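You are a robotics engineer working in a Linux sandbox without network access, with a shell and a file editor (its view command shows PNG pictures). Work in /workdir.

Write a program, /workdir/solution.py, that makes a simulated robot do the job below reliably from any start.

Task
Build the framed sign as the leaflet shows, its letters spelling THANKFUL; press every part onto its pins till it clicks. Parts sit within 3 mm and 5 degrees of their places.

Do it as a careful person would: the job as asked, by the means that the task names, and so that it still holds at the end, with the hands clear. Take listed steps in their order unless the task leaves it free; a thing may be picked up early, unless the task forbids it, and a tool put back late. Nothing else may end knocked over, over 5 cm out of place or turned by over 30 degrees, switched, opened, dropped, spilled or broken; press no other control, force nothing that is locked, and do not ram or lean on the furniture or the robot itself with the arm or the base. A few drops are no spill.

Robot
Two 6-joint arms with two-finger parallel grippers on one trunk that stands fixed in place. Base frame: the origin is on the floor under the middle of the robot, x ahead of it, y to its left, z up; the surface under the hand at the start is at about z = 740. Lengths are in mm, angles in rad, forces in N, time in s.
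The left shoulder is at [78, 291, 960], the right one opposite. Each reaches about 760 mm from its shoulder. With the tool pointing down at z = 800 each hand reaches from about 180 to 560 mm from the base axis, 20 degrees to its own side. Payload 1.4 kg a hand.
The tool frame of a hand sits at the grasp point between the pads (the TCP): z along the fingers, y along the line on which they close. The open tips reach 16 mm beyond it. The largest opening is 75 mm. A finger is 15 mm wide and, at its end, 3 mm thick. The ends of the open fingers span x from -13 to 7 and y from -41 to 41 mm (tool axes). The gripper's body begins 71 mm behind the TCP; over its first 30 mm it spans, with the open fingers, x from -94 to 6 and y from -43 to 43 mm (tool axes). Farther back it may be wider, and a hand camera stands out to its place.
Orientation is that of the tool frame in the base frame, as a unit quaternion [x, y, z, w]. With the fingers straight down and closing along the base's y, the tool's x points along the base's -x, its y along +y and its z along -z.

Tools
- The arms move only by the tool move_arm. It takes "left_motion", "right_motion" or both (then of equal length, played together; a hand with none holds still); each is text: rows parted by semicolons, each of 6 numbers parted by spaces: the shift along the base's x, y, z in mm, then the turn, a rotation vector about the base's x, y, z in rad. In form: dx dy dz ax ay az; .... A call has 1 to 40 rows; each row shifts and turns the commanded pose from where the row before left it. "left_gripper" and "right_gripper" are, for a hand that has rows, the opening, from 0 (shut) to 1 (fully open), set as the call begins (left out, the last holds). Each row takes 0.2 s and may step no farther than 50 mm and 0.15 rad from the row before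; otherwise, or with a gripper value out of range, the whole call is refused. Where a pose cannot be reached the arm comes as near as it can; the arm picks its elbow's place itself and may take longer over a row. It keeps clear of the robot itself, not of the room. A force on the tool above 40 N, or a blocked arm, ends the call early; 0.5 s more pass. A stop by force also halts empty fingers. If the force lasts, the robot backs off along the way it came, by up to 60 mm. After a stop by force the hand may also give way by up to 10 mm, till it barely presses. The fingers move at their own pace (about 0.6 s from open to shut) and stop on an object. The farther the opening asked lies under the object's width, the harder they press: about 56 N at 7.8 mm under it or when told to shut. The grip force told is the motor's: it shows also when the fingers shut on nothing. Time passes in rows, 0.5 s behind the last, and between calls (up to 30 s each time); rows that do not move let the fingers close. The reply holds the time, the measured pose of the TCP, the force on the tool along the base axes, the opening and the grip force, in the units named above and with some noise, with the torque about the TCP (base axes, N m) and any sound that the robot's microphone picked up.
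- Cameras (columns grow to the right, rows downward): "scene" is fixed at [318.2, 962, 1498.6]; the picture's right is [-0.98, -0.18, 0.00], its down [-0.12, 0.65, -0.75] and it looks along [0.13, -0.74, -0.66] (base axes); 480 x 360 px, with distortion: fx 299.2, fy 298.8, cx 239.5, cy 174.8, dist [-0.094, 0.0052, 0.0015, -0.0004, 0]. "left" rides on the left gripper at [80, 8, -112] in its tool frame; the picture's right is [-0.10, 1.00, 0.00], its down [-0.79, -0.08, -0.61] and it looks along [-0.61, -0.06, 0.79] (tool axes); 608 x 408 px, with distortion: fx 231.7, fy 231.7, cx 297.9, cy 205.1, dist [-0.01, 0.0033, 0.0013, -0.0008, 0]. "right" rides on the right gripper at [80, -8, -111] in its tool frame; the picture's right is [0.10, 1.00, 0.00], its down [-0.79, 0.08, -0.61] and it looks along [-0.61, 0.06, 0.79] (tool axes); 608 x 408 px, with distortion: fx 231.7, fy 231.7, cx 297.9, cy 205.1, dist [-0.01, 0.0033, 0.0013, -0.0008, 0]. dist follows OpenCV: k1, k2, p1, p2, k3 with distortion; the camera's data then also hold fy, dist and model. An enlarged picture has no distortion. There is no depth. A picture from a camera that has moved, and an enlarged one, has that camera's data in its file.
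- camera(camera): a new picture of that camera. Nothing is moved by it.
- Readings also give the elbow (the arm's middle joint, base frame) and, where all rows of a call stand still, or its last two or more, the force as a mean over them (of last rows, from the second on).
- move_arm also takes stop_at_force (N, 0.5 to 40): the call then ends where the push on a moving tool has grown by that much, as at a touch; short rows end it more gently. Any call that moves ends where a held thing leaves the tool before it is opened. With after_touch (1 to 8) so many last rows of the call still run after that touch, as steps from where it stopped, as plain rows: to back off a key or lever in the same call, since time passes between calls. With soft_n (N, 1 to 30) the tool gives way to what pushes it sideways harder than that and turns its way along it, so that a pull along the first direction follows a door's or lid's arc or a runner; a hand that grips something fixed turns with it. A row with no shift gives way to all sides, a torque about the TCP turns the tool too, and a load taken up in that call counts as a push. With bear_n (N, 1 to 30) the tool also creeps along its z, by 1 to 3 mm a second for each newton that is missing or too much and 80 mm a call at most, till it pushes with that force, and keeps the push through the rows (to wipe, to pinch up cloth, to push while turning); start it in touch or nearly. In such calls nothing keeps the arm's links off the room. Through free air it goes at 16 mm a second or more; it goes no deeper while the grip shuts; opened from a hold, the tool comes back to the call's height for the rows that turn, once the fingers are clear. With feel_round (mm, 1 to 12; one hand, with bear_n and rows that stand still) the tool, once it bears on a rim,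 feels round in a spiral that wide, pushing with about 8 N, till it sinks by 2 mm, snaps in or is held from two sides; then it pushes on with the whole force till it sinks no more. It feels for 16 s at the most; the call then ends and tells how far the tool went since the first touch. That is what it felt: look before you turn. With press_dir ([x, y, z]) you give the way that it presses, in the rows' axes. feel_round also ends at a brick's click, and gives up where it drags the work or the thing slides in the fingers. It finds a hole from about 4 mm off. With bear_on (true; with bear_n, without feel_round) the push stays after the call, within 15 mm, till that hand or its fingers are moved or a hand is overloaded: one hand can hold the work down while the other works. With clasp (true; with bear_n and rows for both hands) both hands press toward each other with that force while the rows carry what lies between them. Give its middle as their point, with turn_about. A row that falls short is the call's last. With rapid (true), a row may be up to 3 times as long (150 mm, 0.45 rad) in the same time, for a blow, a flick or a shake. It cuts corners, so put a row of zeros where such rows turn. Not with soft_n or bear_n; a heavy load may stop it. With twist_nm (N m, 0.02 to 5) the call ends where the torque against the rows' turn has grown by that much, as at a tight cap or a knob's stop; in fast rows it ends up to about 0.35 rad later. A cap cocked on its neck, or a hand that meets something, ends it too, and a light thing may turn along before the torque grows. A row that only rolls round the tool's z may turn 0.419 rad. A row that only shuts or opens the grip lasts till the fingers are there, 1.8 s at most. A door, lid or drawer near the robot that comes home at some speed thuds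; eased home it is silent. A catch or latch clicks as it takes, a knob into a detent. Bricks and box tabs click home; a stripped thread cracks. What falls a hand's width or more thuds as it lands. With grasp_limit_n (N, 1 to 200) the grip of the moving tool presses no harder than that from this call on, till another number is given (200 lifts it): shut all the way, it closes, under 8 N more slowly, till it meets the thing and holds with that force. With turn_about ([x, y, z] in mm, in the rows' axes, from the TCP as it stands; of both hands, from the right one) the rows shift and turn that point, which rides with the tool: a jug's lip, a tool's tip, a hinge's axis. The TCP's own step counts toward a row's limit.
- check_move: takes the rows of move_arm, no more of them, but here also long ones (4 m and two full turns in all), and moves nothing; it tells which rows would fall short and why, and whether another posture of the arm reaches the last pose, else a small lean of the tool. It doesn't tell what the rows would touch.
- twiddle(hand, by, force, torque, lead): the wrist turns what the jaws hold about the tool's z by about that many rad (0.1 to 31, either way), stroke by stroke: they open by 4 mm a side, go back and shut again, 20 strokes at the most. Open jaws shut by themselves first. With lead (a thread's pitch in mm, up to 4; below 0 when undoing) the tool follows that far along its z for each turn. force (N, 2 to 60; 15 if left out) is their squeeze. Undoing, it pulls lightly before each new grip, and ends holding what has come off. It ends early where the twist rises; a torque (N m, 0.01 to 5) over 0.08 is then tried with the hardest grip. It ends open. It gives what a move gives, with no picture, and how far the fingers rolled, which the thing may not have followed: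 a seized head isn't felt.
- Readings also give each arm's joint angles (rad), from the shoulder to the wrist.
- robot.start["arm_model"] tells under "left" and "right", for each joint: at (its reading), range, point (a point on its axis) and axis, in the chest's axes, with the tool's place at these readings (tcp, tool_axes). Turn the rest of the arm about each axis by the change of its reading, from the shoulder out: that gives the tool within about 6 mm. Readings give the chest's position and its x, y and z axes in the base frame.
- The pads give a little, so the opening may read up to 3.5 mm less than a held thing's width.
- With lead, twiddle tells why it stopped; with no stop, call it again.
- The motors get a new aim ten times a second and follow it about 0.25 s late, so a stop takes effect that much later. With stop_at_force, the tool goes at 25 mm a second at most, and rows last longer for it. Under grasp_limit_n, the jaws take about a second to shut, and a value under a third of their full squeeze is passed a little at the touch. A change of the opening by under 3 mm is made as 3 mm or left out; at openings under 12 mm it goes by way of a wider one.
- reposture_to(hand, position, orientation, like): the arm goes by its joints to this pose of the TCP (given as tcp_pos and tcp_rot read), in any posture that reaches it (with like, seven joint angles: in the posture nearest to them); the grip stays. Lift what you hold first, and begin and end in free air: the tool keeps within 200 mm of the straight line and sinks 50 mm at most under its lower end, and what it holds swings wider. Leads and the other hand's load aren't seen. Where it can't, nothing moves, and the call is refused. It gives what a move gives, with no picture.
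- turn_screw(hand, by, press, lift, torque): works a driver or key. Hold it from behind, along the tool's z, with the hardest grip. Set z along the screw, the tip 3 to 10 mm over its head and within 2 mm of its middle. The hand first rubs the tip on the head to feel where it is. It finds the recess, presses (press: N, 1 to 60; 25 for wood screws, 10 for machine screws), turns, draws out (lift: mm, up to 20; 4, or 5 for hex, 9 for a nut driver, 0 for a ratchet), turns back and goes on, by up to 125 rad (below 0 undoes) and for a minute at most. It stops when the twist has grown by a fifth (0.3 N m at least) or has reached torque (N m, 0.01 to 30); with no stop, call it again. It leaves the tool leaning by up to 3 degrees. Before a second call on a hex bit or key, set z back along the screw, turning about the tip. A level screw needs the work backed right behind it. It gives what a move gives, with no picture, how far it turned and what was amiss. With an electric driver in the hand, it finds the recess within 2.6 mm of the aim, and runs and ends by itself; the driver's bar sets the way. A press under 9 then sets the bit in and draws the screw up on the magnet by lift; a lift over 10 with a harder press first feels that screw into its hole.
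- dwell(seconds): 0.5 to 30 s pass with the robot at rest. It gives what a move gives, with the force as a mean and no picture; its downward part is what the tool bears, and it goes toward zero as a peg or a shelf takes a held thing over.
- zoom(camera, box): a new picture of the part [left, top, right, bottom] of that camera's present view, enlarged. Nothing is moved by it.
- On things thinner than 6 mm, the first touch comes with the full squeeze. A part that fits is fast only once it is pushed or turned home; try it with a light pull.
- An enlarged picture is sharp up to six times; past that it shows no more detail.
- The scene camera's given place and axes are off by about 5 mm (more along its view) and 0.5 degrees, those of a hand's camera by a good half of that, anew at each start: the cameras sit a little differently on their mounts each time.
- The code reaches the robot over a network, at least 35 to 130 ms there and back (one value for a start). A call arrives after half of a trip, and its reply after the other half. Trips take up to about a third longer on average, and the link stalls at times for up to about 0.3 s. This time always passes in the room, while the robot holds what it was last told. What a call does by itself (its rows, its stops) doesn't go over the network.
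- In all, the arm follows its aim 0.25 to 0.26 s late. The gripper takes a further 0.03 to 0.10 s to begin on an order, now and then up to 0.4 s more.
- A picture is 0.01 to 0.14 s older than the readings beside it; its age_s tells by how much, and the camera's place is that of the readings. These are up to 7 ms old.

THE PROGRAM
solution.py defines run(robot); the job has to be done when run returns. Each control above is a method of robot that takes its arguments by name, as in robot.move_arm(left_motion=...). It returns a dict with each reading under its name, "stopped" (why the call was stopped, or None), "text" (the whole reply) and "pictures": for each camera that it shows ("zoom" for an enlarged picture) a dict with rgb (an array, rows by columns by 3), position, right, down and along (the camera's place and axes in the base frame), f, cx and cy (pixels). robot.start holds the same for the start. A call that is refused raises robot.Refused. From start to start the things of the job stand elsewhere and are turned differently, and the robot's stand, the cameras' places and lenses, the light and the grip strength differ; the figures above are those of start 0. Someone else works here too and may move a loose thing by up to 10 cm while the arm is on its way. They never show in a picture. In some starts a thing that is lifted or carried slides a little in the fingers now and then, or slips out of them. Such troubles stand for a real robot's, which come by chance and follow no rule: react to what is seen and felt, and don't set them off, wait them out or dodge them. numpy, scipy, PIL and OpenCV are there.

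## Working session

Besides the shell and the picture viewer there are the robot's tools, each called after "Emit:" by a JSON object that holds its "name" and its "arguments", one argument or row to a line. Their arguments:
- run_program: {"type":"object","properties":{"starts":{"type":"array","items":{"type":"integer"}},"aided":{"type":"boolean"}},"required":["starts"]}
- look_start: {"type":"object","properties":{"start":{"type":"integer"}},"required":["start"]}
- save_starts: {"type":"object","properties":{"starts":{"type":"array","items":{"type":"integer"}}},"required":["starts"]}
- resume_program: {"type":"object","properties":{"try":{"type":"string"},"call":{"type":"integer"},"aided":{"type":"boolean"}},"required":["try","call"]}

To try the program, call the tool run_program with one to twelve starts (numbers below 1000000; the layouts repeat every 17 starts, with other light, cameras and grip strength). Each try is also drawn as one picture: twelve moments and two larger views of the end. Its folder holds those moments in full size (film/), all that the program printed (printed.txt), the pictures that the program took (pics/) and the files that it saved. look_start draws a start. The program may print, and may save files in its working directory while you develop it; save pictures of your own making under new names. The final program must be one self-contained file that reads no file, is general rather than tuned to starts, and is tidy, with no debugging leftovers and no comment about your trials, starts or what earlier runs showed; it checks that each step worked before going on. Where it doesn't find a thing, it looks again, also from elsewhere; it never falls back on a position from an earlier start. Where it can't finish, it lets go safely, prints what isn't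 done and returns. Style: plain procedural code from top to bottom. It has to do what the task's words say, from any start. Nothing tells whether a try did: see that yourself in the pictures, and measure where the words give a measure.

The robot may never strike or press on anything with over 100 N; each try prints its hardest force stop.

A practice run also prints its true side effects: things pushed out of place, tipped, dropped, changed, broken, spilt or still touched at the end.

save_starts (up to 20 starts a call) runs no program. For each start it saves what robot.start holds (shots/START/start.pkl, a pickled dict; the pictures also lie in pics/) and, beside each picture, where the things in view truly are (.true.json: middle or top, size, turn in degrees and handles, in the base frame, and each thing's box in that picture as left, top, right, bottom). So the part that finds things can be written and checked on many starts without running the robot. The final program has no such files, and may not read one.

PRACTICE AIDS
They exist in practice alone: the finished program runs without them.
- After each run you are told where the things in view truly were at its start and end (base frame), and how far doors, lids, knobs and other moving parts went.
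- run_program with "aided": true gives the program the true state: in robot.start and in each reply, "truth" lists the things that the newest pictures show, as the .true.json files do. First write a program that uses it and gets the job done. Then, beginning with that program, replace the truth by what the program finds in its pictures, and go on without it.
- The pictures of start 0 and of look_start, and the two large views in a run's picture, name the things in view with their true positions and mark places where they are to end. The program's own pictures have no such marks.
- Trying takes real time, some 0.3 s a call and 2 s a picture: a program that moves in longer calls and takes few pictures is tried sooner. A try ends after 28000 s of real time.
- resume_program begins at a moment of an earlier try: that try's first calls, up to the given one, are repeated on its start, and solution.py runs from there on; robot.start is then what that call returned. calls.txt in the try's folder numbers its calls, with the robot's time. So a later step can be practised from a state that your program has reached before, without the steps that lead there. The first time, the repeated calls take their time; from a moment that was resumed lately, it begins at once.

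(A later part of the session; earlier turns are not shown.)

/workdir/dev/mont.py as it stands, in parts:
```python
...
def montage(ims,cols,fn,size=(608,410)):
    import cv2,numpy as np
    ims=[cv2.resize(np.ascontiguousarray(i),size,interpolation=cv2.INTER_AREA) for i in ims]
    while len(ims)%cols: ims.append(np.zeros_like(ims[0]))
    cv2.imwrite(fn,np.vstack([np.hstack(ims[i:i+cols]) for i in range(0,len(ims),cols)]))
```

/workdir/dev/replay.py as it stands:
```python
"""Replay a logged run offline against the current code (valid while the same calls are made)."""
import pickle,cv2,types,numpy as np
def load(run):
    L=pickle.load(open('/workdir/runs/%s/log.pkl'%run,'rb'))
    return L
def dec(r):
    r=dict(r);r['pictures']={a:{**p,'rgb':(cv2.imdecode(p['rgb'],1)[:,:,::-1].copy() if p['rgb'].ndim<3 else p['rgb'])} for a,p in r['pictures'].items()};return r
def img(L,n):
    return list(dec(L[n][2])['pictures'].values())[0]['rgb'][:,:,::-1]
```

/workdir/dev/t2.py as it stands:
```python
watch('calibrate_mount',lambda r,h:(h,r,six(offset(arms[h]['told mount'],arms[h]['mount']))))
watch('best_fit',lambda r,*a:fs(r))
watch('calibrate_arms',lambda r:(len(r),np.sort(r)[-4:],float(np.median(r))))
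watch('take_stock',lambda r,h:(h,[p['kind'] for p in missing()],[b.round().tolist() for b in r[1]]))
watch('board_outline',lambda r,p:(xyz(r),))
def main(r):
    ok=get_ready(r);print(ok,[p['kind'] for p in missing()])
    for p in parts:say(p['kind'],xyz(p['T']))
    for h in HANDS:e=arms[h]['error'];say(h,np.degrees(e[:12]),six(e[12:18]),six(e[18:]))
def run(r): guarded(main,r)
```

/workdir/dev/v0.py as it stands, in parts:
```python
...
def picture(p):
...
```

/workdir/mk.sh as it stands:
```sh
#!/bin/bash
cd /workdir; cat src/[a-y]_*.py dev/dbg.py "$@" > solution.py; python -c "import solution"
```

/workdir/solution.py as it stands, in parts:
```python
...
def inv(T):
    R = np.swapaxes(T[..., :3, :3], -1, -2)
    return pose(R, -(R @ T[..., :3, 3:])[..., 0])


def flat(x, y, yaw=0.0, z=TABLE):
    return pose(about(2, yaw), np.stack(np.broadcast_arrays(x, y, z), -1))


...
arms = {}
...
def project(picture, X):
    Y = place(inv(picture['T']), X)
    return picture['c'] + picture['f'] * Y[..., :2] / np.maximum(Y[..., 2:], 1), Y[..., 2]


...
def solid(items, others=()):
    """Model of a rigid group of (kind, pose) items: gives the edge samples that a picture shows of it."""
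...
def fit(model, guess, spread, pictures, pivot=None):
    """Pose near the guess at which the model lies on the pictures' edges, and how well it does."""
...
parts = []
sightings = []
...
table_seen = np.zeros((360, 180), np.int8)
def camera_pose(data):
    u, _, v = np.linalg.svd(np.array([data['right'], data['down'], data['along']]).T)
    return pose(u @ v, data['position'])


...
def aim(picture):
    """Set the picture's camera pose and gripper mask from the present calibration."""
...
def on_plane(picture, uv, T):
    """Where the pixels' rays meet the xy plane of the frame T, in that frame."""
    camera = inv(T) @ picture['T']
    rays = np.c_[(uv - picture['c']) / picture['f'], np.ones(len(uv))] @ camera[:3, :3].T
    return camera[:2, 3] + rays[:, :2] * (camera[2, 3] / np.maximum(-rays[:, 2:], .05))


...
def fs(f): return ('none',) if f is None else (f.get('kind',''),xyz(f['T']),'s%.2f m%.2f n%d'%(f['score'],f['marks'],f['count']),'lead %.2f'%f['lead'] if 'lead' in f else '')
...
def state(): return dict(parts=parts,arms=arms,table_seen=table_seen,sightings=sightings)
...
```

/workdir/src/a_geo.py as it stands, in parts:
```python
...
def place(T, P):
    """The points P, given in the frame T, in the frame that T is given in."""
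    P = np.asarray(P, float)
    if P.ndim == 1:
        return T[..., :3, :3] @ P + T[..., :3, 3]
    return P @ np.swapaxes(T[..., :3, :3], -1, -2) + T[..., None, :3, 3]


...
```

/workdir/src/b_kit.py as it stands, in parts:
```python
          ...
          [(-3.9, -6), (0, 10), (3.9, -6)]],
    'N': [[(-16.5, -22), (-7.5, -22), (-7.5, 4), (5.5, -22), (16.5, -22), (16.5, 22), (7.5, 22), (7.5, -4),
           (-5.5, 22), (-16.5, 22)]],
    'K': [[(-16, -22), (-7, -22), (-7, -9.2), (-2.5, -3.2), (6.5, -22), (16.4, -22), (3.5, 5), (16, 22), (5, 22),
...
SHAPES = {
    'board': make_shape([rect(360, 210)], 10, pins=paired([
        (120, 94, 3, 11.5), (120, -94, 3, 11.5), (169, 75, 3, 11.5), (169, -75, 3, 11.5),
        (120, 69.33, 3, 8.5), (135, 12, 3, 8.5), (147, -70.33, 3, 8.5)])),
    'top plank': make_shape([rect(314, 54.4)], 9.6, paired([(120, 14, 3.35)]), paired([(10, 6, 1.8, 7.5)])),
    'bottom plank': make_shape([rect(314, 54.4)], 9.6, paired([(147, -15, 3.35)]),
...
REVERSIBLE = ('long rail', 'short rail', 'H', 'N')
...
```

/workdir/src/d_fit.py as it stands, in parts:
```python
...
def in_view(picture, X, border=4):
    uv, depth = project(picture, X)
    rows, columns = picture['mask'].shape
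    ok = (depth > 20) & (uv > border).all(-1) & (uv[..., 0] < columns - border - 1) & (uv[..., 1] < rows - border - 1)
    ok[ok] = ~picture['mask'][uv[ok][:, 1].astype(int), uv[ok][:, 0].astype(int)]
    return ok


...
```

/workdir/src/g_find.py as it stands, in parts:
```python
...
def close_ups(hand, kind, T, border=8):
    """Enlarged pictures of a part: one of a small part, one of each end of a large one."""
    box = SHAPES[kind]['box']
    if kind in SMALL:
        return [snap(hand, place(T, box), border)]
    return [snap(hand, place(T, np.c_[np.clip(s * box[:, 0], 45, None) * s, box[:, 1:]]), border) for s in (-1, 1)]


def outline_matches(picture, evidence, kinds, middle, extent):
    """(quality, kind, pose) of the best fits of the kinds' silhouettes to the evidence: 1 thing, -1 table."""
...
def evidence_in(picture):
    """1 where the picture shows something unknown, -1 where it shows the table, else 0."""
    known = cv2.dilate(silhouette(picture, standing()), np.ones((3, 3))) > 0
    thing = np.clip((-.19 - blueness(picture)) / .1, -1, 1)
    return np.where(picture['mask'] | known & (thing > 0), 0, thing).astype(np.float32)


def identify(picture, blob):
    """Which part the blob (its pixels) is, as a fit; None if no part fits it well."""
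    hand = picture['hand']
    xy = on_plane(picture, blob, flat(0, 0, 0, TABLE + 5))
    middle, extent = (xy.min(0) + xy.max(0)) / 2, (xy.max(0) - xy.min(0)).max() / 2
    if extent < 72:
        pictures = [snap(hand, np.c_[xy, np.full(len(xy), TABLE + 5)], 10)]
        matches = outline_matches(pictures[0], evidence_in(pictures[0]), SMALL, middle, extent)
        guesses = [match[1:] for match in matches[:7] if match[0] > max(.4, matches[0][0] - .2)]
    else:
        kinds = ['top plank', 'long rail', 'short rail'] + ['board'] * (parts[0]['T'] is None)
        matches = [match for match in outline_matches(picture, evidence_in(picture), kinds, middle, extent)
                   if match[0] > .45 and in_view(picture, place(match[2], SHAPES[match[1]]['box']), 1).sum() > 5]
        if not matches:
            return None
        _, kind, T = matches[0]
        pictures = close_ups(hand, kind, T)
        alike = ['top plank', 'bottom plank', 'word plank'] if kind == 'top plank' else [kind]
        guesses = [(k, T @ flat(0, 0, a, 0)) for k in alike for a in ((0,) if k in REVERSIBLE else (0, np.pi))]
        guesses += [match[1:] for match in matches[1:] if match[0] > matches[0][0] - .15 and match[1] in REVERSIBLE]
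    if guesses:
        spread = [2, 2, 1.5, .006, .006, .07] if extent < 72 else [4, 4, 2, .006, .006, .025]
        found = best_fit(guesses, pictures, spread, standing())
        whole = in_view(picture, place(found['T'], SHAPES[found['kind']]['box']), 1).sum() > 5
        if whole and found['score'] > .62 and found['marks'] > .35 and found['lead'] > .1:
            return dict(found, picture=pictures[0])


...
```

View /workdir/tmp/m.png

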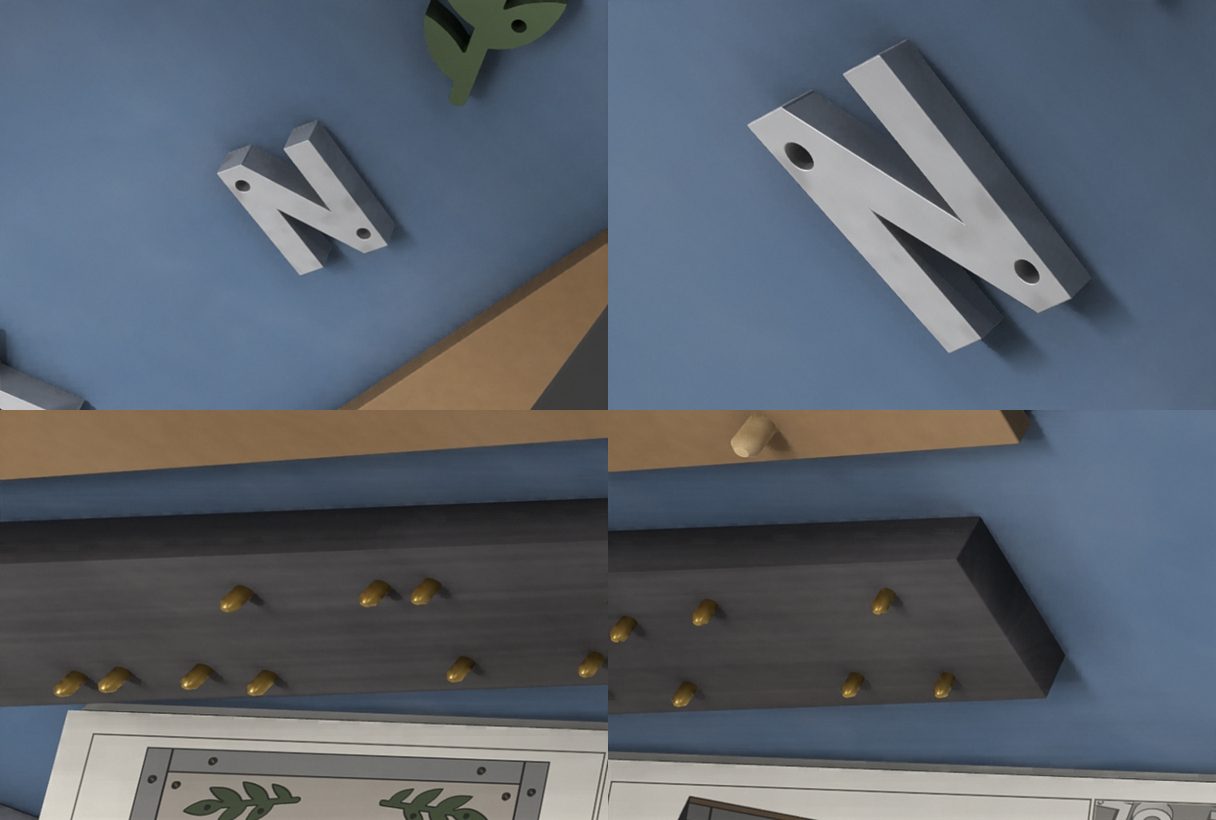

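```bash
cd /workdir && ./mk.sh dev/t2.py && cat >> dev/replay.py <<'E'
import sys;sys.path.insert(0,'/workdir')
import solution as S
def restore(run):
    s=pickle.load(open('/workdir/runs/%s/state.pkl'%run,'rb'))
    S.parts[:]=s['parts'];S.arms.update(s['arms']);S.sightings[:]=s['sightings'];S.table_seen[:]=s['table_seen']
    S.say=lambda *a:print(*[('%.2f'%v if isinstance(v,float) else v) for v in a])
    return load(run)
def pic(L,n):
    name,k,r=L[n];hand=k['camera'];d=dec(r)['pictures']['zoom']
    gap=[L[i][2][hand+'_finger_gap'] for i in range(n) if hand+'_finger_gap' in L[i][2]][-1]
    cam=S.camera_pose(d)
    return S.aim(dict(hand=hand,pixels=d['rgb'].astype(np.float32),f=d['f'],c=np.array([d['cx'],d['cy']]),read=cam@S.inv(S.arms[hand]['told mount']),gap=gap))
def over(picture,items,others=(),scale=1):
    im=np.ascontiguousarray((255*(picture['pixels'][:,:,::-1]/255)**.7).astype(np.uint8));im[picture['mask']]=(im[picture['mask']]*.7).astype(np.uint8)
    im=cv2.resize(im,None,fx=scale,fy=scale,interpolation=cv2.INTER_CUBIC)
    E=S.solid(items,others)(S.EYE,picture,5.)
    for u,kd in zip(S.project(picture,E[:,:3])[0],E[:,6]):
        cv2.circle(im,tuple(np.round(((u+.5)*scale-.5)*16).astype(int)),11,[(0,0,255),(0,255,0),(255,0,255),(0,255,255),(0,128,255),(255,255,0)][int(kd)],-1,cv2.LINE_AA,4)
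    return im
E
python - <<'E'
import sys;sys.path.insert(0,'/workdir/dev')
from replay import *;from mont import *
L=restore('011_start4')
p=pic(L,40)
f=S.fit(S.solid([('N',S.EYE)]),S.flat(342,-67,np.radians(75)),[3,3,2,.01,.01,.07],[p]);print(S.fs(f))
cv2.imwrite('/workdir/tmp/m.png',over(p,[('N',f['T'])],scale=2))
print(S.on_plane(p,np.array([[874-608,211.],[964-608,221]]),f['T']@S.flat(0,0,0,10.8)))
f=S.fit(S.solid([('H',S.EYE)]),S.flat(342,-67,np.radians(75)),[3,3,2,.01,.01,.07],[p]);print(S.fs(f))
E
```

```text
('', '(342.1 -67.0 739.6 75.3d)', 's0.86 m1.00 n221', '')
[[-7.11  3.29]
 [ 7.91 -3.87]]
('', '(342.1 -67.0 739.6 75.4d)', 's0.80 m1.00 n217', '')
```

View /workdir/tmp/m.png

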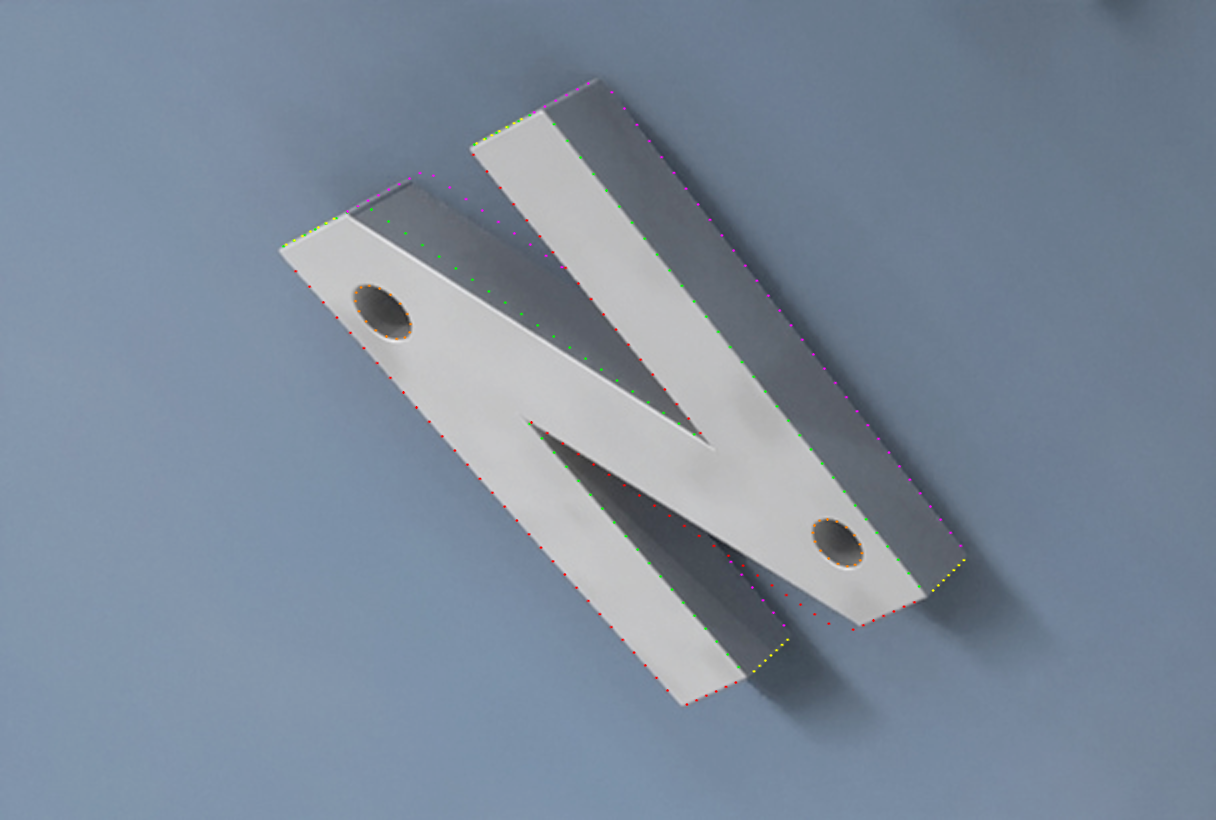

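```bash
cd /workdir && python - <<'E'
import sys;sys.path.insert(0,'/workdir/dev')
from replay import *;from mont import *
L=restore('011_start4')
p=pic(L,40)
f=S.fit(S.solid([('N',S.EYE)]),S.flat(342,-67,np.radians(75)),[3,3,2,.01,.01,.07],[p]);print(S.fs(f))
uv=(np.array([[347,215],[714,449],[526,417],[862,625],[280,251],[472,149],[542,111],[926,596],[683,705],[745,675.]])+.5)/2-.5
print(S.on_plane(p,uv,f['T']@S.flat(0,0,0,10.8)))
E
```

```text
('', '(342.1 -67.0 739.6 75.3d)', 's0.86 m1.00 n221', '')
[[ -7.73  21.81]
 [  7.56  -4.36]
 [ -7.27   3.86]
 [  7.99 -22.  ]
 [-16.31  21.79]
 [  7.8   21.78]
 [ 16.35  21.83]
 [ 16.44 -21.99]
 [-16.25 -21.95]
 [ -7.54 -21.79]]
```

```bash
cd /workdir && python - <<'E'
s=open('src/b_kit.py').read()
s=s.replace("""(-7.5, 4), (5.5, -22), (16.5, -22), (16.5, 22), (7.5, 22), (7.5, -4),
           (-5.5, 22),""","""(-7.5, 4.1), (7.7, -22), (16.5, -22), (16.5, 22), (7.5, 22), (7.5, -4.1),
           (-7.7, 22),""")
open('src/b_kit.py','w').write(s)
E
./mk.sh dev/t2.py; python - <<'E'
import sys;sys.path.insert(0,'/workdir/dev')
from replay import *;from mont import *
import glob,json
ims=[]
for s in range(17):
    im=cv2.imread(glob.glob('/workdir/shots/%d/pics/*left.png'%s)[0])
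    ims.append(im)
montage(ims[:16],4,'/workdir/tmp/m.png',(400,270))
E
```

```text
(no output)
```

View /workdir/tmp/m.png

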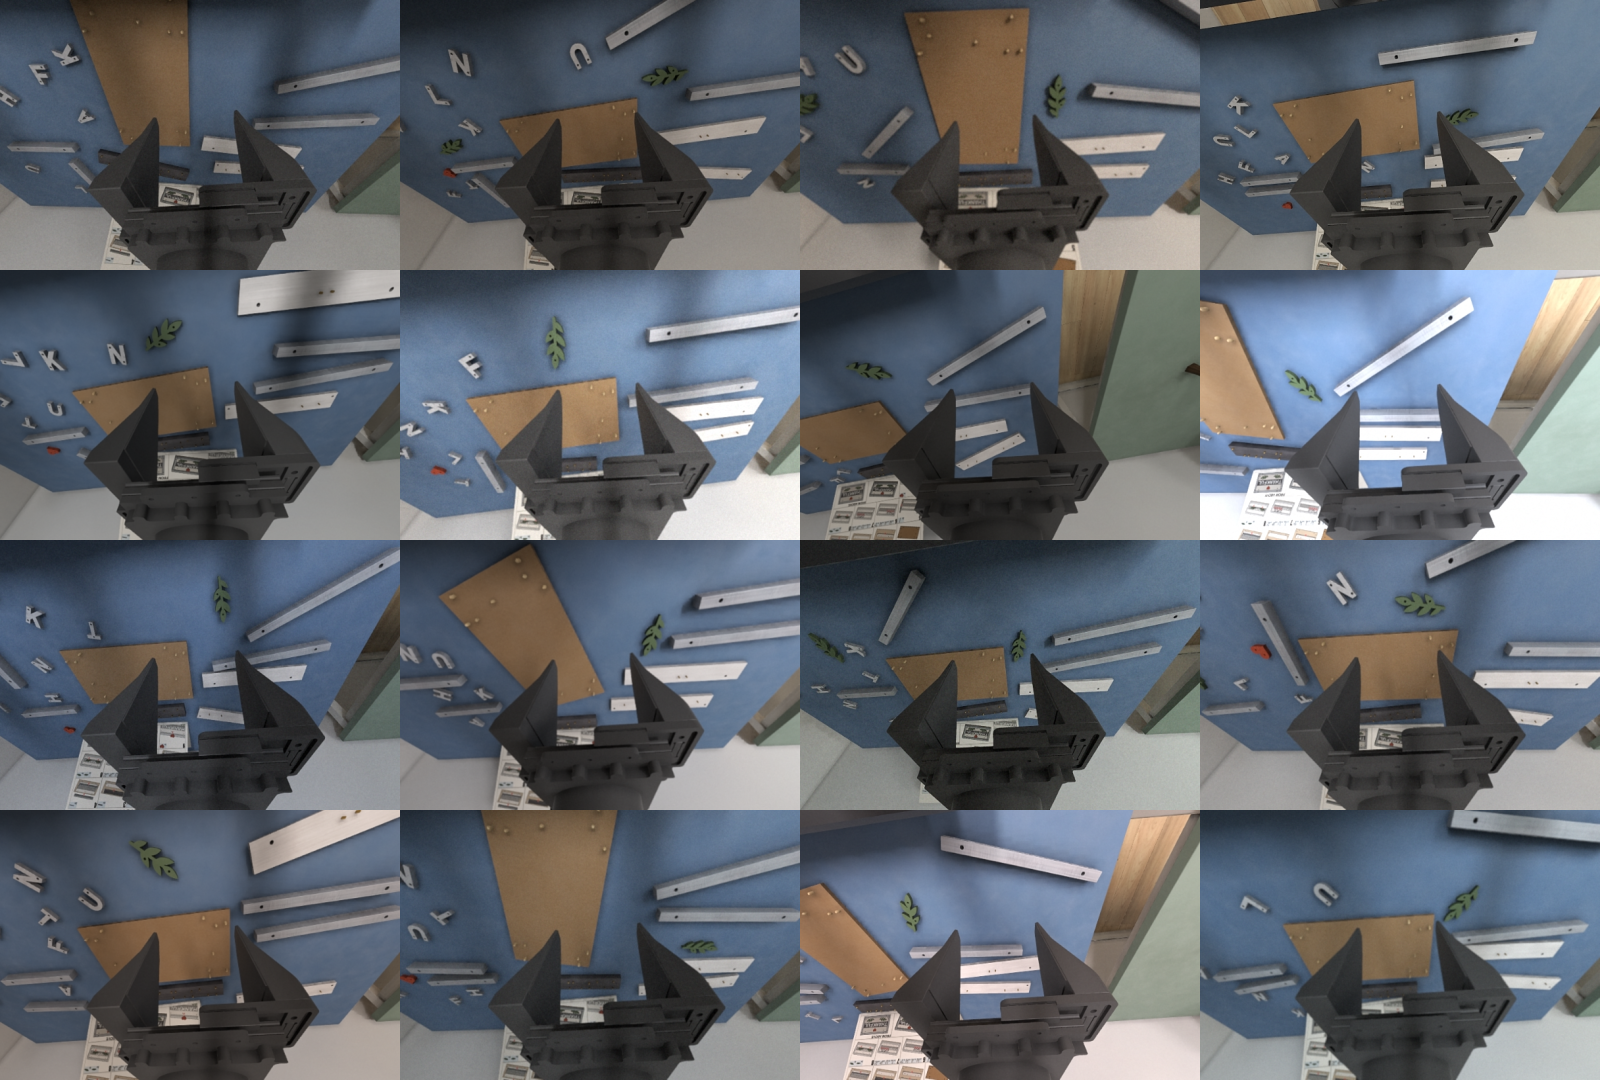

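```bash
cd /workdir && python - <<'E'
s=open('src/g_find.py').read()
old=s[s.index("        kinds = ['top plank', 'long rail', 'short rail'] + ['board']"):s.index("    if guesses:\n        spread")]
new='''        evidence, light = evidence_in(picture), picture['pixels'][..., 1]
        dark = np.minimum(evidence, np.where(light < .95 * np.median(light[evidence < 0]), 1, -np.abs(evidence)))
        kinds = ['top plank', 'long rail', 'short rail'] + ['board'] * (parts[0]['T'] is None)
        matches = outline_matches(picture, evidence, kinds, middle, extent)
        matches += outline_matches(picture, np.float32(dark), ['word plank'], middle, extent)
        matches = [match for match in matches if match[0] > .45 and wholly_seen(picture, *match[1:])]
        if not matches:
            return None
        quality, kind, T = max(matches, key=lambda match: match[0] + .2 * (match[1] == 'word plank'))
        pictures = close_ups(hand, kind, T)
        alike = ['top plank', 'bottom plank'] if kind == 'top plank' else [kind]
        guesses = [(k, T @ flat(0, 0, a, 0)) for k in alike for a in ((0,) if k in REVERSIBLE else (0, np.pi))]
        guesses += [match[1:] for match in matches if match[0] > quality - .15 and match[1] in REVERSIBLE
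                    and match[2] is not T]
'''
s=s.replace(old,new)
s=s.replace("""        whole = in_view(picture, place(found['T'], SHAPES[found['kind']]['box']), 1).sum() > 5
        if whole and found['score'] > .62 and found['marks'] > .35 and found['lead'] > .1:
""","""        if wholly_seen(picture, found['kind'], found['T']) and found['score'] > .62 and found['marks'] > .35 \\
                and found['lead'] > .1:
""")
s=s.replace("def identify(picture, blob):",'''def wholly_seen(picture, kind, T):
    return in_view(picture, place(T, SHAPES[kind]['box']), 1).sum() > 5


def identify(picture, blob):''')
open('src/g_find.py','w').write(s)
E
./mk.sh dev/t2.py
```

```text
(no output)
```

Emit:
{"name": "run_program", "arguments": {
  "starts": [0,4,8,10,13],
  "aided": true
}}

```text
start 0: the program ran to its end; ended at 104 s after 117 calls; force stops 0; side effects: none; picture: runs/012_start0/film.png
truly, at the start (base frame, mm): sign board middle [358.0, 26.0, 751.0], turned -1.0 degrees; two-pin plank middle [548.0, 325.0, 749.0], turned -97.0 degrees; four-pin plank middle [648.0, 372.0, 749.0], turned -93.0 degrees; word plank middle [640.0, -32.0, 753.0], turned -108.0 degrees; long frame rail middle [437.0, 464.0, 753.0], turned -86.0 degrees; long frame rail middle [309.0, 489.0, 753.0], turned 104.0 degrees; short frame rail middle [549.0, -345.0, 753.0], turned 0.0 degrees; short frame rail middle [717.0, -265.0, 753.0], turned -80.0 degrees; t-shaped letter middle [600.0, -600.0, 745.0], turned -89.0 degrees; h-shaped letter middle [380.0, -345.0, 745.0], turned 124.0 degrees; a-shaped letter middle [439.0, -165.0, 745.0], turned -146.0 degrees; n-shaped letter middle [211.0, -279.0, 745.0], turned 139.0 degrees; k-shaped letter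 middle [281.0, -133.0, 745.0], turned -164.0 degrees; f-shaped letter middle [323.0, -211.0, 745.0], turned 89.0 degrees; u-shaped letter middle [668.0, -470.0, 745.0], turned -36.0 degrees; l-shaped letter middle [805.0, -347.0, 745.0], turned -86.0 degrees
truly, at the end (base frame, mm): sign board middle [358.0, 26.0, 751.0], turned -1.0 degrees; two-pin plank middle [548.0, 325.0, 749.0], turned -97.0 degrees; four-pin plank middle [648.0, 372.0, 749.0], turned -93.0 degrees; word plank middle [640.0, -32.0, 753.0], turned -108.0 degrees; long frame rail middle [437.0, 464.0, 753.0], turned -86.0 degrees; long frame rail middle [309.0, 489.0, 753.0], turned 104.0 degrees; short frame rail middle [549.0, -345.0, 753.0], turned 0.0 degrees; short frame rail middle [717.0, -265.0, 753.0], turned -80.0 degrees; t-shaped letter middle [600.0, -600.0, 745.0], turned -89.0 degrees; h-shaped letter middle [380.0, -345.0, 745.0], turned 124.0 degrees; a-shaped letter middle [439.0, -165.0, 745.0], turned -146.0 degrees; n-shaped letter middle [211.0, -279.0, 745.0], turned 139.0 degrees; k-shaped letter middle [281.0, -133.0, 745.0], turned -164.0 degrees; f-shaped letter middle [323.0, -211.0, 745.0], turned 89.0 degrees; u-shaped letter middle [668.0, -470.0, 745.0], turned -36.0 degrees; l-shaped letter middle [805.0, -347.0, 745.0], turned -86.0 degrees
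])
  File "solution.py", line 1108, in get_ready
    return find_missing(unknown)
  File "solution.py", line 1070, in find_missing
    for blob in sorted(unknown, key=lambda blob: -(blob[2] < 30000) * min(unknown_near(unknown, blob), 3)):
                ~~~~~~^^^^^^^^^^^^^^^^^^^^^^^^^^^^^^^^^^^^^^^^^^^^^^^^^^^^^^^^^^^^^^^^^^^^^^^^^^^^^^^^^^^^
  File "solution.py", line 1070, in <lambda>
    for blob in sorted(unknown, key=lambda blob: -(blob[2] < 30000) * min(unknown_near(unknown, blob), 3)):
                                                 ^^^^^^^^^^^^^^^^^^
TypeError: The numpy boolean negative, the `-` operator, is not supported, use the `~` operator or the logical_not function instead.

real 164 s

start 4: the program ran to its end; ended at 93 s after 111 calls; force stops 0; side effects: none; picture: runs/012_start4/film.png
truly, at the start (base frame, mm): sign board middle [514.0, -48.0, 751.0], turned -88.0 degrees; two-pin plank middle [283.0, 355.0, 749.0], turned -93.0 degrees; four-pin plank middle [559.0, 323.0, 749.0], turned -91.0 degrees; word plank middle [670.0, -50.0, 753.0], turned -90.0 degrees; long frame rail middle [397.0, 437.0, 753.0], turned -95.0 degrees; long frame rail middle [470.0, 400.0, 753.0], turned -86.0 degrees; short frame rail middle [560.0, -389.0, 753.0], turned 1.0 degrees; short frame rail middle [742.0, -315.0, 753.0], turned -60.0 degrees; t-shaped letter middle [493.0, -431.0, 745.0], turned -126.0 degrees; h-shaped letter middle [339.0, -644.0, 745.0], turned 67.0 degrees; a-shaped letter middle [319.0, -396.0, 745.0], turned 160.0 degrees; n-shaped letter middle [340.0, -68.0, 745.0], turned -105.0 degrees; k-shaped letter middle [330.0, -218.0, 745.0], turned 80.0 degrees; f-shaped letter middle [402.0, -437.0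, 745.0], turned -65.0 degrees; u-shaped letter middle [462.0, -315.0, 745.0], turned 61.0 degrees; l-shaped letter middle [310.0, -303.0, 745.0], turned 161.0 degrees
truly, at the end (base frame, mm): sign board middle [514.0, -48.0, 751.0], turned -88.0 degrees; two-pin plank middle [283.0, 355.0, 749.0], turned -93.0 degrees; four-pin plank middle [559.0, 323.0, 749.0], turned -91.0 degrees; word plank middle [670.0, -50.0, 753.0], turned -90.0 degrees; long frame rail middle [397.0, 437.0, 753.0], turned -95.0 degrees; long frame rail middle [470.0, 400.0, 753.0], turned -86.0 degrees; short frame rail middle [560.0, -389.0, 753.0], turned 1.0 degrees; short frame rail middle [742.0, -315.0, 753.0], turned -60.0 degrees; t-shaped letter middle [493.0, -431.0, 745.0], turned -126.0 degrees; h-shaped letter middle [339.0, -644.0, 745.0], turned 67.0 degrees; a-shaped letter middle [319.0, -396.0, 745.0], turned 160.0 degrees; n-shaped letter middle [340.0, -68.0, 745.0], turned -105.0 degrees; k-shaped letter middle [330.0, -218.0, 745.0], turned 80.0 degrees; f-shaped letter middle [402.0, -437.0, 745.0], turned -65.0 degrees; u-shaped letter middle [462.0, -315.0, 745.0], turned 61.0 degrees; l-shaped letter middle [310.0, -303.0, 745.0], turned 161.0 degrees
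])
  File "solution.py", line 1108, in get_ready
    return find_missing(unknown)
  File "solution.py", line 1070, in find_missing
    for blob in sorted(unknown, key=lambda blob: -(blob[2] < 30000) * min(unknown_near(unknown, blob), 3)):
                ~~~~~~^^^^^^^^^^^^^^^^^^^^^^^^^^^^^^^^^^^^^^^^^^^^^^^^^^^^^^^^^^^^^^^^^^^^^^^^^^^^^^^^^^^^
  File "solution.py", line 1070, in <lambda>
    for blob in sorted(unknown, key=lambda blob: -(blob[2] < 30000) * min(unknown_near(unknown, blob), 3)):
                                                 ^^^^^^^^^^^^^^^^^^
TypeError: The numpy boolean negative, the `-` operator, is not supported, use the `~` operator or the logical_not function instead.

real 144 s

start 8: the program ran to its end; ended at 92 s after 105 calls; force stops 0; side effects: none; picture: runs/012_start8/film.png
truly, at the start (base frame, mm): sign board middle [504.0, 19.0, 751.0], turned -92.0 degrees; two-pin plank middle [546.0, 392.0, 749.0], turned -91.0 degrees; four-pin plank middle [743.0, 353.0, 749.0], turned 72.0 degrees; word plank middle [670.0, 0.0, 753.0], turned -90.0 degrees; long frame rail middle [341.0, 505.0, 753.0], turned 117.0 degrees; long frame rail middle [474.0, 425.0, 753.0], turned -84.0 degrees; short frame rail middle [389.0, -354.0, 753.0], turned -91.0 degrees; short frame rail middle [616.0, -338.0, 753.0], turned 0.0 degrees; t-shaped letter middle [348.0, -33.0, 745.0], turned -106.0 degrees; h-shaped letter middle [559.0, -294.0, 745.0], turned 174.0 degrees; a-shaped letter middle [395.0, -435.0, 745.0], turned -28.0 degrees; n-shaped letter middle [430.0, -239.0, 745.0], turned 113.0 degrees; k-shaped letter middle [300.0, -159.0, 745.0], turned 49.0 degrees; f-shaped letter middle [227.0, -235.0, 745.0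], turned -92.0 degrees; u-shaped letter middle [244.0, -313.0, 745.0], turned 22.0 degrees; l-shaped letter middle [587.0, -525.0, 745.0], turned -91.0 degrees
truly, at the end (base frame, mm): sign board middle [504.0, 19.0, 751.0], turned -92.0 degrees; two-pin plank middle [546.0, 392.0, 749.0], turned -91.0 degrees; four-pin plank middle [743.0, 353.0, 749.0], turned 72.0 degrees; word plank middle [670.0, 0.0, 753.0], turned -90.0 degrees; long frame rail middle [341.0, 505.0, 753.0], turned 117.0 degrees; long frame rail middle [474.0, 425.0, 753.0], turned -84.0 degrees; short frame rail middle [389.0, -354.0, 753.0], turned -91.0 degrees; short frame rail middle [616.0, -338.0, 753.0], turned 0.0 degrees; t-shaped letter middle [348.0, -33.0, 745.0], turned -106.0 degrees; h-shaped letter middle [559.0, -294.0, 745.0], turned 174.0 degrees; a-shaped letter middle [395.0, -435.0, 745.0], turned -28.0 degrees; n-shaped letter middle [430.0, -239.0, 745.0], turned 113.0 degrees; k-shaped letter middle [300.0, -159.0, 745.0], turned 49.0 degrees; f-shaped letter middle [227.0, -235.0, 745.0], turned -92.0 degrees; u-shaped letter middle [244.0, -313.0, 745.0], turned 22.0 degrees; l-shaped letter middle [587.0, -525.0, 745.0], turned -91.0 degrees
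])
  File "solution.py", line 1108, in get_ready
    return find_missing(unknown)
  File "solution.py", line 1070, in find_missing
    for blob in sorted(unknown, key=lambda blob: -(blob[2] < 30000) * min(unknown_near(unknown, blob), 3)):
                ~~~~~~^^^^^^^^^^^^^^^^^^^^^^^^^^^^^^^^^^^^^^^^^^^^^^^^^^^^^^^^^^^^^^^^^^^^^^^^^^^^^^^^^^^^
  File "solution.py", line 1070, in <lambda>
    for blob in sorted(unknown, key=lambda blob: -(blob[2] < 30000) * min(unknown_near(unknown, blob), 3)):
                                                 ^^^^^^^^^^^^^^^^^^
TypeError: The numpy boolean negative, the `-` operator, is not supported, use the `~` operator or the logical_not function instead.

real 142 s

start 10: the program ran to its end; ended at 90 s after 107 calls; force stops 0; side effects: none; picture: runs/012_start10/film.png
truly, at the start (base frame, mm): sign board middle [500.0, -100.0, 751.0], turned -90.0 degrees; two-pin plank middle [580.0, 280.0, 749.0], turned -92.0 degrees; four-pin plank middle [772.0, 299.0, 749.0], turned -110.0 degrees; word plank middle [679.0, -88.0, 753.0], turned -83.0 degrees; long frame rail middle [364.0, 372.0, 753.0], turned 98.0 degrees; long frame rail middle [461.0, 353.0, 753.0], turned 98.0 degrees; short frame rail middle [267.0, -161.0, 753.0], turned -140.0 degrees; short frame rail middle [522.0, -429.0, 753.0], turned -2.0 degrees; t-shaped letter middle [454.0, -374.0, 745.0], turned -48.0 degrees; h-shaped letter middle [490.0, -595.0, 745.0], turned -3.0 degrees; a-shaped letter middle [363.0, -660.0, 745.0], turned -67.0 degrees; n-shaped letter middle [587.0, -556.0, 745.0], turned -40.0 degrees; k-shaped letter middle [355.0, -351.0, 745.0], turned -26.0 degrees; f-shaped letter middle [238.0, -537.0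, 745.0], turned -11.0 degrees; u-shaped letter middle [731.0, -371.0, 745.0], turned -121.0 degrees; l-shaped letter middle [724.0, -440.0, 745.0], turned -73.0 degrees
truly, at the end (base frame, mm): sign board middle [500.0, -100.0, 751.0], turned -90.0 degrees; two-pin plank middle [580.0, 280.0, 749.0], turned -92.0 degrees; four-pin plank middle [772.0, 299.0, 749.0], turned -110.0 degrees; word plank middle [679.0, -88.0, 753.0], turned -83.0 degrees; long frame rail middle [364.0, 372.0, 753.0], turned 98.0 degrees; long frame rail middle [461.0, 353.0, 753.0], turned 98.0 degrees; short frame rail middle [267.0, -161.0, 753.0], turned -140.0 degrees; short frame rail middle [522.0, -429.0, 753.0], turned -2.0 degrees; t-shaped letter middle [454.0, -374.0, 745.0], turned -48.0 degrees; h-shaped letter middle [490.0, -595.0, 745.0], turned -3.0 degrees; a-shaped letter middle [363.0, -660.0, 745.0], turned -67.0 degrees; n-shaped letter middle [587.0, -556.0, 745.0], turned -40.0 degrees; k-shaped letter middle [355.0, -351.0, 745.0], turned -26.0 degrees; f-shaped letter middle [238.0, -537.0, 745.0], turned -11.0 degrees; u-shaped letter middle [731.0, -371.0, 745.0], turned -121.0 degrees; l-shaped letter middle [724.0, -440.0, 745.0], turned -73.0 degrees
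])
  File "solution.py", line 1108, in get_ready
    return find_missing(unknown)
  File "solution.py", line 1070, in find_missing
    for blob in sorted(unknown, key=lambda blob: -(blob[2] < 30000) * min(unknown_near(unknown, blob), 3)):
                ~~~~~~^^^^^^^^^^^^^^^^^^^^^^^^^^^^^^^^^^^^^^^^^^^^^^^^^^^^^^^^^^^^^^^^^^^^^^^^^^^^^^^^^^^^
  File "solution.py", line 1070, in <lambda>
    for blob in sorted(unknown, key=lambda blob: -(blob[2] < 30000) * min(unknown_near(unknown, blob), 3)):
                                                 ^^^^^^^^^^^^^^^^^^
TypeError: The numpy boolean negative, the `-` operator, is not supported, use the `~` operator or the logical_not function instead.

real 142 s

start 13: the program ran to its end; ended at 89 s after 106 calls; force stops 0; side effects: none; picture: runs/012_start13/film.png
truly, at the start (base frame, mm): sign board middle [370.0, 132.0, 751.0], turned 168.0 degrees; two-pin plank middle [585.0, 520.0, 749.0], turned -91.0 degrees; four-pin plank middle [677.0, 517.0, 749.0], turned 97.0 degrees; word plank middle [635.0, 137.0, 753.0], turned -93.0 degrees; long frame rail middle [412.0, 524.0, 753.0], turned -93.0 degrees; long frame rail middle [318.0, 504.0, 753.0], turned -77.0 degrees; short frame rail middle [545.0, -215.0, 753.0], turned -5.0 degrees; short frame rail middle [596.0, -199.0, 753.0], turned 0.0 degrees; t-shaped letter middle [383.0, -121.0, 745.0], turned -161.0 degrees; h-shaped letter middle [671.0, -209.0, 745.0], turned 0.0 degrees; a-shaped letter middle [474.0, -351.0, 745.0], turned -107.0 degrees; n-shaped letter middle [292.0, -142.0, 745.0], turned 61.0 degrees; k-shaped letter middle [660.0, -483.0, 745.0], turned 110.0 degrees; f-shaped letter middle [720.0, -303.0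, 745.0], turned 99.0 degrees; u-shaped letter middle [423.0, -215.0, 745.0], turned -109.0 degrees; l-shaped letter middle [360.0, -298.0, 745.0], turned -10.0 degrees
truly, at the end (base frame, mm): sign board middle [370.0, 132.0, 751.0], turned 168.0 degrees; two-pin plank middle [585.0, 520.0, 749.0], turned -91.0 degrees; four-pin plank middle [677.0, 517.0, 749.0], turned 97.0 degrees; word plank middle [635.0, 137.0, 753.0], turned -93.0 degrees; long frame rail middle [412.0, 524.0, 753.0], turned -93.0 degrees; long frame rail middle [318.0, 504.0, 753.0], turned -77.0 degrees; short frame rail middle [545.0, -215.0, 753.0], turned -5.0 degrees; short frame rail middle [596.0, -199.0, 753.0], turned 0.0 degrees; t-shaped letter middle [383.0, -121.0, 745.0], turned -161.0 degrees; h-shaped letter middle [671.0, -209.0, 745.0], turned 0.0 degrees; a-shaped letter middle [474.0, -351.0, 745.0], turned -107.0 degrees; n-shaped letter middle [292.0, -142.0, 745.0], turned 61.0 degrees; k-shaped letter middle [660.0, -483.0, 745.0], turned 110.0 degrees; f-shaped letter middle [720.0, -303.0, 745.0], turned 99.0 degrees; u-shaped letter middle [423.0, -215.0, 745.0], turned -109.0 degrees; l-shaped letter middle [360.0, -298.0, 745.0], turned -10.0 degrees
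])
  File "solution.py", line 1108, in get_ready
    return find_missing(unknown)
  File "solution.py", line 1070, in find_missing
    for blob in sorted(unknown, key=lambda blob: -(blob[2] < 30000) * min(unknown_near(unknown, blob), 3)):
                ~~~~~~^^^^^^^^^^^^^^^^^^^^^^^^^^^^^^^^^^^^^^^^^^^^^^^^^^^^^^^^^^^^^^^^^^^^^^^^^^^^^^^^^^^^
  File "solution.py", line 1070, in <lambda>
    for blob in sorted(unknown, key=lambda blob: -(blob[2] < 30000) * min(unknown_near(unknown, blob), 3)):
                                                 ^^^^^^^^^^^^^^^^^^
TypeError: The numpy boolean negative, the `-` operator, is not supported, use the `~` operator or the logical_not function instead.

real 134 s
```

```bash
cd /workdir && for s in 0 4 8 10 13; do echo == $s; grep take_stock runs/012_start$s/trace.txt | tail -1; grep calibrate_arms runs/012_start$s/trace.txt | tail -1; grep '>>' runs/012_start$s/trace.txt; done; grep -v calibrate_arms runs/012_start4/trace.txt | cut -c1-260 | sed -n 10,70p
```

```text
== 0
117 t104 take_stock right ['long rail'] [[784.0, -91.0, 14060.0], [316.0, -770.0, 75616.0]]
117 t104 calibrate_arms 34 [1.88 1.98 2.02 2.09] 0.80
== 4
111 t92 take_stock right [] []
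111 t92 calibrate_arms 35 [1.52 1.98 2.02 2.24] 0.88
== 8
105 t91 take_stock right ['K'] []
102 t84 calibrate_arms 31 [1.36 1.59 1.69 1.7 ] 0.79
== 10
107 t89 take_stock right [] []
107 t89 calibrate_arms 34 [1.99 2.   2.15 2.26] 0.72
== 13
106 t89 take_stock right [] []
106 t89 calibrate_arms 37 [1.62 1.73 1.81 2.65] 0.77
23 t19 best_fit L (310.2 -304.8 739.6 161.2d) s0.98 m1.00 n112 lead 0.51
24 t19 best_fit N (341.0 -68.2 740.0 -104.8d) s1.00 m1.00 n186 lead 0.19
25 t19 best_fit K (330.7 -218.4 740.1 80.0d) s1.00 m1.00 n152 lead 0.52
26 t19 best_fit left sprig (319.6 41.2 740.8 -55.9d) s0.99 m1.00 n318 lead 0.79
28 t19 best_fit top plank (472.4 345.1 738.9 -86.6d) s0.28 m0.15 n411 lead 0.13
30 t19 best_fit bottom plank (560.2 323.2 740.6 -90.6d) s1.00 m1.00 n443 lead 1.10
32 t19 best_fit short rail (475.2 348.5 739.6 93.6d) s0.80 m0.06 n337 lead 0.87
32 t19 take_stock left ['top plank', 'word plank', 'long rail', 'long rail', 'short rail', 'short rail', 'T', 'H', 'A', 'F', 'U', 'right sprig', 'heart'] [[463.0, -326.0, 858.0], [687.0, 90.0, 1451.0], [327.0, -412.0, 1626.0], [796.0, 184.0, 2218.0], [285.0, 2
35 t27 best_fit U (464.4 -312.5 739.9 60.8d) s0.99 m1.00 n148 lead 0.76
36 t27 best_fit L (312.2 -300.4 739.8 161.2d) s0.96 m1.00 n125 lead 0.60
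37 t27 best_fit heart (566.5 -302.2 740.3 69.0d) s0.19 m0.09 n103 lead 0.06
38 t27 best_fit F (686.5 91.9 740.0 -90.5d) s0.25 m0.19 n171 lead 0.01
40 t27 best_fit short rail (768.3 100.1 741.6 83.0d) s0.36 m0.31 n378 lead 0.67
40 t27 take_stock left ['top plank', 'word plank', 'long rail', 'long rail', 'short rail', 'short rail', 'T', 'H', 'A', 'F', 'right sprig', 'heart'] [[500.0, 257.0, 332.0], [667.0, -193.0, 1119.0], [327.0, -398.0, 2061.0], [572.0, -337.0, 2529.0], [686.0, 52.0
44 t33 best_fit long rail (470.4 401.8 740.9 93.4d) s0.93 m0.81 n399 lead 0.95
46 t33 best_fit word plank (668.1 -1.0 738.8 89.6d) s0.54 m0.10 n701 lead 0.01
46 t33 take_stock left ['top plank', 'word plank', 'long rail', 'short rail', 'short rail', 'T', 'H', 'A', 'F', 'right sprig', 'heart'] [[676.0, -30.0, 24904.0], [796.0, 50.0, 29678.0], [629.0, 689.0, 41433.0]]
48 t39 take_stock left ['top plank', 'word plank', 'long rail', 'short rail', 'short rail', 'T', 'H', 'A', 'F', 'right sprig', 'heart'] [[779.0, 203.0, 535.0], [406.0, 509.0, 9050.0], [370.0, 693.0, 36760.0]]
52 t42 best_fit long rail (395.3 436.5 739.6 85.3d) s0.99 m0.94 n517 lead 1.93
53 t42 best_fit F (677.0 86.2 740.9 -90.1d) s0.29 m0.09 n121 lead 0.03
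55 t42 best_fit top plank (281.0 355.1 740.0 -92.9d) s1.00 m1.00 n382 lead 1.14
55 t42 take_stock left ['word plank', 'short rail', 'short rail', 'T', 'H', 'A', 'F', 'right sprig', 'heart'] [[679.0, 36.0, 17167.0], [781.0, 103.0, 20114.0], [306.0, 691.0, 36507.0]]
59 t52 calibrate_mount right True [2.30 -0.84 -8.58 | -0.05 -0.00 0.07]
61 t54 board_outline (531.1 -21.0 754.1 97.0d)
63 t54 best_fit board (531.2 -21.2 754.2 -82.9d) s0.89 m0.67 n769 lead 0.45
65 t57 board_outline (517.2 -44.9 738.3 91.7d)
67 t57 best_fit board (516.4 -48.0 739.6 -88.0d) s0.94 m0.76 n640 lead 0.44
69 t61 board_outline (516.8 -46.8 740.3 92.2d)
71 t61 best_fit board (515.8 -46.5 739.8 -87.8d) s0.90 m0.72 n594 lead 0.53
73 t67 board_outline (514.9 -43.4 742.1 92.4d)
75 t67 best_fit board (514.3 -43.6 740.8 -87.7d) s0.93 m0.71 n440 lead 0.50
78 t71 best_fit L (303.2 -303.8 737.5 160.8d) s0.98 m1.00 n163 lead 0.76
79 t71 best_fit U (453.2 -315.9 738.2 60.8d) s0.83 m1.00 n176 lead 0.72
80 t71 best_fit T (481.9 -430.2 739.4 -126.9d) s0.71 m0.59 n136 lead 0.89
81 t71 best_fit F (393.1 -437.2 738.8 -64.9d) s0.80 m0.69 n166 lead 0.56
82 t71 best_fit heart (622.0 -469.7 739.8 -77.5d) s0.72 m0.91 n94 lead 0.79
84 t71 best_fit short rail (727.5 -316.4 738.3 30.6d) s0.73 m0.56 n344 lead 1.29
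86 t71 best_fit short rail (552.3 -391.4 735.1 91.3d) s0.92 m1.00 n335 lead 1.92
86 t71 take_stock right ['word plank', 'H', 'A', 'right sprig'] [[323.0, -386.0, 1445.0], [736.0, -179.0, 14755.0]]
91 t78 best_fit short rail (652.4 -101.6 739.4 89.8d) s0.15 m0.00 n411 lead 0.15
91 t78 take_stock right ['word plank', 'H', 'A', 'right sprig'] [[307.0, 271.0, 579.0], [749.0, -119.0, 44173.0]]
94 t82 best_fit T (493.8 -431.8 742.0 -126.3d) s0.94 m0.91 n185 lead 0.64
95 t82 best_fit heart (640.4 -473.1 740.8 -76.7d) s0.82 m1.00 n125 lead 0.89
97 t82 best_fit short rail (560.8 -389.6 743.2 91.4d) s0.97 m0.88 n453 lead 1.85
99 t82 best_fit word plank (669.7 -50.9 742.3 -90.0d) s0.99 m0.99 n701 lead 1.13
99 t82 take_stock right ['short rail', 'H', 'A', 'U', 'right sprig'] [[689.0, -359.0, 1645.0], [465.0, -314.0, 2162.0], [680.0, -780.0, 12303.0], [794.0, -70.0, 31983.0]]
102 t88 best_fit H (337.6 -645.1 741.2 67.0d) s1.00 m1.00 n245 lead 0.23
103 t88 best_fit right sprig (379.0 -560.5 741.5 -16.5d) s0.99 m1.00 n248 lead 0.91
104 t88 best_fit A (812.2 -275.7 740.2 105.3d) s0.20 m0.00 n80 lead 0.03
106 t88 best_fit short rail (740.5 -315.0 740.5 30.6d) s0.99 m1.00 n533 lead 1.99
106 t88 take_stock right ['A', 'U', 'right sprig'] [[475.0, -314.0, 2449.0], [379.0, -563.0, 4021.0], [770.0, -199.0, 7958.0], [356.0, -798.0, 59423.0]]
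109 t92 best_fit U (457.9 -311.9 739.3 61.0d) s1.00 m1.00 n182 lead 0.69
110 t92 best_fit A (315.9 -393.6 739.2 159.8d) s0.99 m1.00 n186 lead 1.29
111 t92 best_fit right sprig (377.4 -556.1 739.2 -16.4d) s1.00 m1.00 n290 lead 1.03
111 t92 take_stock right [] []
111 t92 Traceback (most recent call last):
  File "solution.py", line 1153, in guarded
    try:f(spy(real))
        ~^^^^^^^^^^^
  File "solution.py", line 1163, in main
    ok=get_ready(r);print(ok,[p['kind'] for p in missing()])
```

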